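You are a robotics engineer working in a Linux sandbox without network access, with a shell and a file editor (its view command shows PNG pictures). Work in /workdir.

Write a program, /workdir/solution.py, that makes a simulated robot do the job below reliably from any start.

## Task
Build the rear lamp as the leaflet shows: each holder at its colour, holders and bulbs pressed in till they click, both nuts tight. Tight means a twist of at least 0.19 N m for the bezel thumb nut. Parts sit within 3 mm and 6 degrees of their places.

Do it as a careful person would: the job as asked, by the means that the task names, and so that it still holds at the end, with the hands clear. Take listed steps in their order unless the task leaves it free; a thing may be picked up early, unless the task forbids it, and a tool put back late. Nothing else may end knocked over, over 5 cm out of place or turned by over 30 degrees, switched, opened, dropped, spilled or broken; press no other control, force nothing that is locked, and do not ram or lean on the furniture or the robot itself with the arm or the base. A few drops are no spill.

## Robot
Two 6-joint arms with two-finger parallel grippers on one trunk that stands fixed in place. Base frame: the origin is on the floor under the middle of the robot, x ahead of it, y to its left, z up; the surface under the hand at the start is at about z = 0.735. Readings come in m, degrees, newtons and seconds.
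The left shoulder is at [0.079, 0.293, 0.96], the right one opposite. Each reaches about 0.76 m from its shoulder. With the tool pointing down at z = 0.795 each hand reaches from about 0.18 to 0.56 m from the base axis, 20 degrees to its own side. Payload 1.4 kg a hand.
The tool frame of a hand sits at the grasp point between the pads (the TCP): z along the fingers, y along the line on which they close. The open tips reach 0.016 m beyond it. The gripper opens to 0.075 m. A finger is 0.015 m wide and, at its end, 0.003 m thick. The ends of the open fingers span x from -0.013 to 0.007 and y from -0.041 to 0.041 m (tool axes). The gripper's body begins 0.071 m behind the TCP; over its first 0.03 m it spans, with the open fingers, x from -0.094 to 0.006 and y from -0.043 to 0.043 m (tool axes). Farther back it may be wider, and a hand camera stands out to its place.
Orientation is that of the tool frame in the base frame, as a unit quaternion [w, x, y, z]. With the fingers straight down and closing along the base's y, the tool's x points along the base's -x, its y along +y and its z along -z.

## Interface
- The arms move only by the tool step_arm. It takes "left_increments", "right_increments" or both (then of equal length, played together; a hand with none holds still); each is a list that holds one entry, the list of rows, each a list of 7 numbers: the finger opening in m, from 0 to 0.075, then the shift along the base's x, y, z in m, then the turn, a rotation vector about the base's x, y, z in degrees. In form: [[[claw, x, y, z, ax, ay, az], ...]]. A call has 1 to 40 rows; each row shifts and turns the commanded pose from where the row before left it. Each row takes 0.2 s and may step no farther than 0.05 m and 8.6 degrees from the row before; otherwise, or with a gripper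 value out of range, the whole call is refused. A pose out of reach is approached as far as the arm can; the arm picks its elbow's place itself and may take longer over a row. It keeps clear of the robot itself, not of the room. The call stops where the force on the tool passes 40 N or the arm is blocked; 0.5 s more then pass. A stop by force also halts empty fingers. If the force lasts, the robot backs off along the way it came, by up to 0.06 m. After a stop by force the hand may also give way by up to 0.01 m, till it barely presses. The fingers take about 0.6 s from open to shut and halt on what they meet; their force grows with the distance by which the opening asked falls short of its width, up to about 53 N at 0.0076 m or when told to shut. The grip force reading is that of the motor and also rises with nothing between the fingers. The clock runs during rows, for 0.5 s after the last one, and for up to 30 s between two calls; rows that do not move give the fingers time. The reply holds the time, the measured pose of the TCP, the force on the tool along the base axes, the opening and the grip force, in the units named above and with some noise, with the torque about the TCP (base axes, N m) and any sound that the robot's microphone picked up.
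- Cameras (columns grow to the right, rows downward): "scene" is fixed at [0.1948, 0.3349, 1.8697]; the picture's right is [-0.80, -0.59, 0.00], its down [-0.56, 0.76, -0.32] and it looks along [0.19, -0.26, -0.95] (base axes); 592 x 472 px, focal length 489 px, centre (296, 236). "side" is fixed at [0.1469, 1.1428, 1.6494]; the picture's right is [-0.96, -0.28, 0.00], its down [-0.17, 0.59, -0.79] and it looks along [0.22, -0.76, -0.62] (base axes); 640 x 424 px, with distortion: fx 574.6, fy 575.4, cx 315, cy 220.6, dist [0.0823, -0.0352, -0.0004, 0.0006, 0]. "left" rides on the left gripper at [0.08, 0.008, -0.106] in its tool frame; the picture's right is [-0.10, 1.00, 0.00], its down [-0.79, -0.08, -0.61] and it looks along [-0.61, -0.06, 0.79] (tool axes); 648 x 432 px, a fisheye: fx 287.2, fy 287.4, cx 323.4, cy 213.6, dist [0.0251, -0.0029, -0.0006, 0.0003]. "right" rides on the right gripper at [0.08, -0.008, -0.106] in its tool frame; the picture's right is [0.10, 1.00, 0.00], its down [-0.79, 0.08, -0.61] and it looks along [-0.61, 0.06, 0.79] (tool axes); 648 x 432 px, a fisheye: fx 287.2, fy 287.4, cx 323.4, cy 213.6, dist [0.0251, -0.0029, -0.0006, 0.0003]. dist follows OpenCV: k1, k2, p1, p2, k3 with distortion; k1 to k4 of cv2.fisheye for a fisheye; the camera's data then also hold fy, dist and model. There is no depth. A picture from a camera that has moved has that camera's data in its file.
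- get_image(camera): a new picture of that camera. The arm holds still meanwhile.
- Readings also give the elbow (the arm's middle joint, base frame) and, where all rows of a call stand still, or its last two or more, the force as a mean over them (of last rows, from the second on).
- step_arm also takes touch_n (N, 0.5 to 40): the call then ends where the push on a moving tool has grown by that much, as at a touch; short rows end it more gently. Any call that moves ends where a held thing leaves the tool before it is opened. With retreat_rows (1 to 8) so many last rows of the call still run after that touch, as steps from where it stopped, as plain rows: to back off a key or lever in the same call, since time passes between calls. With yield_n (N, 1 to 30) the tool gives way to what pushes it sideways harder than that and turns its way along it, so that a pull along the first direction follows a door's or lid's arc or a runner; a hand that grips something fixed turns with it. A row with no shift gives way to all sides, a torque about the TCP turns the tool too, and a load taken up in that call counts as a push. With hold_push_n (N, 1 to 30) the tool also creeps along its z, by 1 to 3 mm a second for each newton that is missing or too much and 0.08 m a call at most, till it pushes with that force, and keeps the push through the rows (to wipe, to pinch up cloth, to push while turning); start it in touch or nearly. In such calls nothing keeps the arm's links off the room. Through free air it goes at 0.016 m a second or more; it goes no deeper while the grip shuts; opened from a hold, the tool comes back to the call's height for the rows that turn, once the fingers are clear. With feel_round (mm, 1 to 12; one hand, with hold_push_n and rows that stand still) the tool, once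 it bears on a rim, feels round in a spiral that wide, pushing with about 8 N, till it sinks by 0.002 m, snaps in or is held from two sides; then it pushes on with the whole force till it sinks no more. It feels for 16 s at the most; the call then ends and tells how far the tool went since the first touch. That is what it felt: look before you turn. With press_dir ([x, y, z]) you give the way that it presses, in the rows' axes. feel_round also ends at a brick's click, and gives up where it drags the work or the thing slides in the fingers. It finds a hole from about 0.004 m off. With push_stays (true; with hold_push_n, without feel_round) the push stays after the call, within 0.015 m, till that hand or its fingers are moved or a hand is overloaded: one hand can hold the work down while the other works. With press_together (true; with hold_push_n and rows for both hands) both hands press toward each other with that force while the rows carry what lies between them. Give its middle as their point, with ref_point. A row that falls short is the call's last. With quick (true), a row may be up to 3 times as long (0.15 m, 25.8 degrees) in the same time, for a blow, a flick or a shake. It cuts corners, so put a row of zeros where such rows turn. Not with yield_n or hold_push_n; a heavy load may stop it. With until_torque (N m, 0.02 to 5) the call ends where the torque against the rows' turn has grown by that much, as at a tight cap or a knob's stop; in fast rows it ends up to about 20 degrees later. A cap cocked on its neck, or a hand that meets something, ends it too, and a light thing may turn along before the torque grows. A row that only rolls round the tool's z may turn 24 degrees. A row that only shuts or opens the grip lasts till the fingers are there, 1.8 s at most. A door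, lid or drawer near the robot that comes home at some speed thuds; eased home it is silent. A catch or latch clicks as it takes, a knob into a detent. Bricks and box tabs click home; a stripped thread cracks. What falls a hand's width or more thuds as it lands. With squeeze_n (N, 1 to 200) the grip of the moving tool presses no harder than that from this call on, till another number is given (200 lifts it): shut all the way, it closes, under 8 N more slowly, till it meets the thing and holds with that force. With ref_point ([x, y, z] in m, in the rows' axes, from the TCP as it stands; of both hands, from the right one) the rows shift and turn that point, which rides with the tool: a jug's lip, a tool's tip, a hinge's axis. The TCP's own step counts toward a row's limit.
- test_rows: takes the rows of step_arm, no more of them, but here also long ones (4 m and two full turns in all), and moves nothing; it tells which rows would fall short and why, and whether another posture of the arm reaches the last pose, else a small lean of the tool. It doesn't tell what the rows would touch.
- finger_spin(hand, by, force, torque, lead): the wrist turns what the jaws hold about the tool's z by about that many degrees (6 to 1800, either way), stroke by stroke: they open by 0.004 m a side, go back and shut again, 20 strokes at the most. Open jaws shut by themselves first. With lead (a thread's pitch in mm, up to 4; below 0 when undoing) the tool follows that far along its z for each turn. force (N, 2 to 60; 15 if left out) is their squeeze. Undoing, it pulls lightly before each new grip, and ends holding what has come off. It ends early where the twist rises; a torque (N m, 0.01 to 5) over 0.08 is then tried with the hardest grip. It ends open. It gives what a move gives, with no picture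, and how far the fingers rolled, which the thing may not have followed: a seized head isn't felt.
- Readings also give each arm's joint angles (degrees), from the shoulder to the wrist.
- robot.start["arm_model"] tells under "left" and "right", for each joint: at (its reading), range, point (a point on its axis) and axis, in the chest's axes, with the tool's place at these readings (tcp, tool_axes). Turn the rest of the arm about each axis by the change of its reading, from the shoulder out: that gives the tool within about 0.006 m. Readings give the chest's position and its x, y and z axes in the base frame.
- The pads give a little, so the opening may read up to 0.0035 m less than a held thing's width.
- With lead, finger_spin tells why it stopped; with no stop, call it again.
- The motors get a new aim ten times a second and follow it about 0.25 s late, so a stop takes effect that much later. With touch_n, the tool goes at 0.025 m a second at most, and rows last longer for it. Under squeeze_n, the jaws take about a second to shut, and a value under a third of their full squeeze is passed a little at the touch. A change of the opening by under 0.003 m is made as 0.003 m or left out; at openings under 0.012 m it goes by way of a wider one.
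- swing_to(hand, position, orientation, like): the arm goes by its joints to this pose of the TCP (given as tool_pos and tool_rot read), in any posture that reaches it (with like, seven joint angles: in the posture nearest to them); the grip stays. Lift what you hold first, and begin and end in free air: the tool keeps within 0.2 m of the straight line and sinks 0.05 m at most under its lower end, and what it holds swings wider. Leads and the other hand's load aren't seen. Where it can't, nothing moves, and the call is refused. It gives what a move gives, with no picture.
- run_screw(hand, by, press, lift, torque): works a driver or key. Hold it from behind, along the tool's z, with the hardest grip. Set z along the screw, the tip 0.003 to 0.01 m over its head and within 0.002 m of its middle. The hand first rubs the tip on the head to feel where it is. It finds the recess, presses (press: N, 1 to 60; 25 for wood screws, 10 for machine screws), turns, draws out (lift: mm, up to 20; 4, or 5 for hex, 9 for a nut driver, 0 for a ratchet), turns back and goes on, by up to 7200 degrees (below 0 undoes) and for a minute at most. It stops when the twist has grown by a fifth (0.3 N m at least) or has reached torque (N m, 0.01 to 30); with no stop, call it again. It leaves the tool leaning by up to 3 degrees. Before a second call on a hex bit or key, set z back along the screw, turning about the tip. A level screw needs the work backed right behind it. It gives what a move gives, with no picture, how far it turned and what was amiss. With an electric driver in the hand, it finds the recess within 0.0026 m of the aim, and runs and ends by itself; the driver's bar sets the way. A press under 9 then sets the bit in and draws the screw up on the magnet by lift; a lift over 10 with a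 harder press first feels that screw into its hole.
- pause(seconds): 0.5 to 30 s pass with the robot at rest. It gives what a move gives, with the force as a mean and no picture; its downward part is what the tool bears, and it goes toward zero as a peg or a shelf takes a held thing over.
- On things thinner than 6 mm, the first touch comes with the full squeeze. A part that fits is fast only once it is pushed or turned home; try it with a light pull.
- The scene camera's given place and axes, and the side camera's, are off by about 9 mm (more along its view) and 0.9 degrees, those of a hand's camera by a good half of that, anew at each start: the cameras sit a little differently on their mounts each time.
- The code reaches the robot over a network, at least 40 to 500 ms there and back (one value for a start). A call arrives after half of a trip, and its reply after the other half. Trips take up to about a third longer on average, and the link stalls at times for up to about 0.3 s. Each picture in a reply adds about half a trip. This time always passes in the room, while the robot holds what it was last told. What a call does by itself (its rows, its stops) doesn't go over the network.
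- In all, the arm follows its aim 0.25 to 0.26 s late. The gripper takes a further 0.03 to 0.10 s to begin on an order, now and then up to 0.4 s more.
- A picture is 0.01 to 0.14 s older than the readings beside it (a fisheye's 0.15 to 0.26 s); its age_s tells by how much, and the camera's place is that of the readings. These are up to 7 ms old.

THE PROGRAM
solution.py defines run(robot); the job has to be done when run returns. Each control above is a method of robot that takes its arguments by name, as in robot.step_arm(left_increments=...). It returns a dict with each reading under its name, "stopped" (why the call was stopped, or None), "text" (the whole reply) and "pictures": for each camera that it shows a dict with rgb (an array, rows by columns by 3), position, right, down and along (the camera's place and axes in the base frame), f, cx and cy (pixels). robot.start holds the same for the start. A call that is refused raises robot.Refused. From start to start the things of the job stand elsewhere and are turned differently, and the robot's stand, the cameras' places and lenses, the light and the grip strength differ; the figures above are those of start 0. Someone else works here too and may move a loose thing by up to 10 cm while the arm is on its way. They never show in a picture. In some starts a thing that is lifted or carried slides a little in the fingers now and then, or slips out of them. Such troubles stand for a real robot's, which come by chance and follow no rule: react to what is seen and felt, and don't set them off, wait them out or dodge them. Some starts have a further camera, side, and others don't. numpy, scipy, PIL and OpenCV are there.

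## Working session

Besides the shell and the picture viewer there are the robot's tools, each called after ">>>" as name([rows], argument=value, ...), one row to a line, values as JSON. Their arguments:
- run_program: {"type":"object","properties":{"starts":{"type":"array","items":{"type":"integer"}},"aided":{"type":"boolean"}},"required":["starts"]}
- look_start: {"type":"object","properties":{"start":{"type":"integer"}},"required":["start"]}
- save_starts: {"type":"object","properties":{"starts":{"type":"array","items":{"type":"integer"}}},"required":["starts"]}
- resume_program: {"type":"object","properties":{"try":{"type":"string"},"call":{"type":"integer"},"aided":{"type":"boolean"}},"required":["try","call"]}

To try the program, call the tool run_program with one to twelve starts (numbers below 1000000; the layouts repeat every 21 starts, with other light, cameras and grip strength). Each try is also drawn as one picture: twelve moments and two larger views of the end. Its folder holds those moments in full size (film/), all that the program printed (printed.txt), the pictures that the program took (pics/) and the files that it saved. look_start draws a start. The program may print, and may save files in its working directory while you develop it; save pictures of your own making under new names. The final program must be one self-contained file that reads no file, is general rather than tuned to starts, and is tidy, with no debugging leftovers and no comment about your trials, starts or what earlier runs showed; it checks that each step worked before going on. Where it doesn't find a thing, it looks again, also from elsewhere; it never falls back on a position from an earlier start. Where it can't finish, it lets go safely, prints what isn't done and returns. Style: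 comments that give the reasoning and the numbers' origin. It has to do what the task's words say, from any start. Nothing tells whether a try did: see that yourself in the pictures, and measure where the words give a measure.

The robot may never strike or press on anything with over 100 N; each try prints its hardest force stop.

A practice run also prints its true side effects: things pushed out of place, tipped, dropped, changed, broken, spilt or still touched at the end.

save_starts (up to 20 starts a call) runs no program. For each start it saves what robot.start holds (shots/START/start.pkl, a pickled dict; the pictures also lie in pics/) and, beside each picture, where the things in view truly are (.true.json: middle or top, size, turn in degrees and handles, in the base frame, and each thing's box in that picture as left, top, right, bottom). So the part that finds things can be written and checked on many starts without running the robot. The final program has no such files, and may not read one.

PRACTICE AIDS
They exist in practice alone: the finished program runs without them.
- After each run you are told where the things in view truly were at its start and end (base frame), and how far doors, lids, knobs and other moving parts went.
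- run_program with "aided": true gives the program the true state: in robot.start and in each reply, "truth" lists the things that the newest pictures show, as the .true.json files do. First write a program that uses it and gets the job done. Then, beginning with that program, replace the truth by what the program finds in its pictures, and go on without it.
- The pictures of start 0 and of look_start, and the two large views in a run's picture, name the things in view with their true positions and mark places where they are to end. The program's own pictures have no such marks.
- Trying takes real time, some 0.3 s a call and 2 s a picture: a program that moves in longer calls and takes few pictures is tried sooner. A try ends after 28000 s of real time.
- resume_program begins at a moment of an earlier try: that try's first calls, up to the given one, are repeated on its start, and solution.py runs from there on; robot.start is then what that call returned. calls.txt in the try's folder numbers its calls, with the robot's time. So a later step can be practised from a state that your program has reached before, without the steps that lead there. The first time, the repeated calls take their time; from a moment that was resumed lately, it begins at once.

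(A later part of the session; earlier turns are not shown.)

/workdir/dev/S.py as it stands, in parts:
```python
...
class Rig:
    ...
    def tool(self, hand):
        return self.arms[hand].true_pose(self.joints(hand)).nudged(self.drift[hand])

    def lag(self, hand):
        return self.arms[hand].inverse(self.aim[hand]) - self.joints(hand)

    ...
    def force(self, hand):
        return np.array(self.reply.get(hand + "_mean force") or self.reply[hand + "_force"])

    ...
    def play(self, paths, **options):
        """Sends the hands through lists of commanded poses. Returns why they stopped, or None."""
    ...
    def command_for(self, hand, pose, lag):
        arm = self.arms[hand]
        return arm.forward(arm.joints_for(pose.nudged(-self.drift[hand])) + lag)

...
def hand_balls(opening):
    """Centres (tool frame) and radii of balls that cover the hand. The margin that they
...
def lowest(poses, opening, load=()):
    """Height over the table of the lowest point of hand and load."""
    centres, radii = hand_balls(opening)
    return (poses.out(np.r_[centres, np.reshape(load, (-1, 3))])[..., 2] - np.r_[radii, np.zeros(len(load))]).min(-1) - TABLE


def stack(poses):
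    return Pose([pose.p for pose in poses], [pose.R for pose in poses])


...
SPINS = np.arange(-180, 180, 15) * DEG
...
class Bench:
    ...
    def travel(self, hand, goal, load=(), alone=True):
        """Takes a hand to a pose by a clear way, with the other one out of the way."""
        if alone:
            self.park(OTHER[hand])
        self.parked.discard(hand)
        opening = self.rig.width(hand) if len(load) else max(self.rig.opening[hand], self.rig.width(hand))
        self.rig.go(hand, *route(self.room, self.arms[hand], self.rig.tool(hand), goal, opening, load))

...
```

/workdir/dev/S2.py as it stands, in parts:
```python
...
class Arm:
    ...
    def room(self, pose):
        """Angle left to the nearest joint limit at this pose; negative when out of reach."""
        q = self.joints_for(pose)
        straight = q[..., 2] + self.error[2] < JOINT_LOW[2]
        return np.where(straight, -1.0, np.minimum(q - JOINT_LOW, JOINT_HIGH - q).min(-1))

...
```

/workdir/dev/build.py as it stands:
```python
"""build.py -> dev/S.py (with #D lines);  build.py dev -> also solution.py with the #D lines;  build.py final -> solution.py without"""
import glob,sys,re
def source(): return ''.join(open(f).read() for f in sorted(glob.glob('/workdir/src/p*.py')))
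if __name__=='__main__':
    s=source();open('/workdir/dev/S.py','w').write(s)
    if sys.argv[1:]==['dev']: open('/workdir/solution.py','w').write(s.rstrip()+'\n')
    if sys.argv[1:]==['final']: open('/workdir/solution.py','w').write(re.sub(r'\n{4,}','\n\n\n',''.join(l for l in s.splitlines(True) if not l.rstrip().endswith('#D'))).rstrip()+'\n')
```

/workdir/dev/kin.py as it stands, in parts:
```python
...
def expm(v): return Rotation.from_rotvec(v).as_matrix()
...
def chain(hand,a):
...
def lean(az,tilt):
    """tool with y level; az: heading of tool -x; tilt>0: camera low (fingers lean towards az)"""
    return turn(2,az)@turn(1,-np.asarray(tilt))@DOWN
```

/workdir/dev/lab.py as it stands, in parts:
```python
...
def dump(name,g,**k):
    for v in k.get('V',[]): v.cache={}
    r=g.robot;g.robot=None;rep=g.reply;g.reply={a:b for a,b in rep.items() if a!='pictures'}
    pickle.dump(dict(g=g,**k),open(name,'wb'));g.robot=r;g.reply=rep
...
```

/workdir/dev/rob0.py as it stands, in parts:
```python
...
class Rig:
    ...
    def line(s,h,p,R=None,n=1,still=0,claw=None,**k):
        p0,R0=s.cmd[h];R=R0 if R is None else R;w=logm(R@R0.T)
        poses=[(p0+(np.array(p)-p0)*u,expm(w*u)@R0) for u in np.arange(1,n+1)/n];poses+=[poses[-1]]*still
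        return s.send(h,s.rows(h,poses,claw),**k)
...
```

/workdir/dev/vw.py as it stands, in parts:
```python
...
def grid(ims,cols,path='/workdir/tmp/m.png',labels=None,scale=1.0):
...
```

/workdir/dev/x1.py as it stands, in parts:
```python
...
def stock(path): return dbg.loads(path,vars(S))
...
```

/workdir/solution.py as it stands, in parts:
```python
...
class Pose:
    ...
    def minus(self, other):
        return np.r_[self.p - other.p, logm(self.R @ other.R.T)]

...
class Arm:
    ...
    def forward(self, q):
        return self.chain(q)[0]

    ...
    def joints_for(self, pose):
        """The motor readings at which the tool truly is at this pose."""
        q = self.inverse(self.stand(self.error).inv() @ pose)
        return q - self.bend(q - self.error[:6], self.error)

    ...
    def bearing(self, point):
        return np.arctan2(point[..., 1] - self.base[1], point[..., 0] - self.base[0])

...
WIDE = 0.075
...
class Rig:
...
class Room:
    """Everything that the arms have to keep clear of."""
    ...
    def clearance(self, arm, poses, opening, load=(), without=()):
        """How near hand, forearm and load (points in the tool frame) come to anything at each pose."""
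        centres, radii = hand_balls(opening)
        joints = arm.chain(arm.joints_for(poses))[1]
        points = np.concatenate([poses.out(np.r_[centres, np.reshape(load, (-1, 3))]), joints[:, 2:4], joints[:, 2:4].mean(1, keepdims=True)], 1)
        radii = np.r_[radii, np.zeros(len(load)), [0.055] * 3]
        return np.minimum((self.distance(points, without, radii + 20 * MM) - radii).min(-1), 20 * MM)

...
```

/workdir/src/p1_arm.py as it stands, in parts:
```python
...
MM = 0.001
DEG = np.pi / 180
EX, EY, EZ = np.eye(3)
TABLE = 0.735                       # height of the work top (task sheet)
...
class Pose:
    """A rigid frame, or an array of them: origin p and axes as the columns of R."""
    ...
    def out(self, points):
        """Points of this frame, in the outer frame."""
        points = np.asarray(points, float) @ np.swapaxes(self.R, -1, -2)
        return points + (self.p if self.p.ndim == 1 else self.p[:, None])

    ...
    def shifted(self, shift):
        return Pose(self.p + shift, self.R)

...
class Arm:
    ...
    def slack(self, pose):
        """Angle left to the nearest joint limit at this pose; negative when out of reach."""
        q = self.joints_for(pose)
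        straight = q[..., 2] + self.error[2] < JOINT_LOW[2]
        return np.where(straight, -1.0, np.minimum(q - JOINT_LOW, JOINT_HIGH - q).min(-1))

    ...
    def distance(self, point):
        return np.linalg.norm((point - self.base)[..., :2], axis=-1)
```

>>> resume_program(try="021_start0", call=1350, aided=true)

```text
start 0: the program ran to its end; ended at 3758 s after 712 calls; force stops 0; side effects: none; picture: runs/026_start0/film.png
truly, at the start (base frame, m): rear lamp housing middle [0.45, 0.015, 0.771], turned -90.0 degrees; reflector cup middle [0.471, 0.544, 0.754], turned 21.0 degrees; amber lens middle [0.534, 0.418, 0.763], turned -180.0 degrees; reflector cup middle [0.446, 0.418, 0.757], turned -180.0 degrees; red lens middle [0.691, 0.311, 0.754], turned -146.0 degrees; reflector cup middle [0.446, 0.342, 0.757], turned -180.0 degrees; red lens middle [0.557, 0.512, 0.763], turned 13.0 degrees; reflector cup middle [0.461, 0.243, 0.757], turned 167.0 degrees; clear lens middle [0.566, 0.234, 0.76], turned -2.0 degrees; lamp bezel middle [0.578, -0.002, 0.761], turned -83.0 degrees; orange bulb holder middle [0.418, -0.185, 0.746], turned 106.0 degrees; amber flasher bulb middle [0.485, -0.312, 0.768], turned 0.0 degrees; red bulb holder middle [0.369, -0.411, 0.747], turned 31.0 degrees; clear signal bulb middle [0.522, -0.447, 0.754], turned -36.0 degrees; blue bulb holder middle [0.423, -0.556, 0.747], turned 107.0 degrees; clear signal bulb middle [0.459, -0.383, 0.768], turned 142.0 degrees
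truly, at the end (base frame, m): rear lamp housing middle [0.312, 0.005, 0.771], turned -91.0 degrees; reflector cup middle [0.31, -0.096, 0.768], turned 176.0 degrees; amber lens middle [0.313, 0.106, 0.794], turned 133.0 degrees; reflector cup middle [0.311, -0.029, 0.768], turned -122.0 degrees; red lens middle [0.313, 0.039, 0.794], turned 71.0 degrees; red lens middle [0.173, -0.029, 0.763], turned 99.0 degrees; reflector cup middle [0.313, 0.106, 0.768], turned -60.0 degrees; clear lens middle [0.31, -0.096, 0.794], turned -98.0 degrees; lamp bezel middle [0.37, -0.371, 0.752], turned -42.0 degrees; clear signal bulb middle [0.311, -0.029, 0.784], turned -177.0 degrees; blue bulb holder middle [0.311, -0.029, 0.76], turned 4.0 degrees; clear signal bulb middle [0.31, -0.097, 0.784], turned 83.0 degrees; white bulb holder middle [0.31, -0.097, 0.76], turned 175.0 degrees; bezel thumb nut middle [0.309, -0.157, 0.797], turned 72.0 degrees; bezel thumb nut middle [0.315, 0.167, 0.797], turned -12.0 degrees; lens board middle [0.49, 0.38, 0.739], turned -180.0 degrees
```

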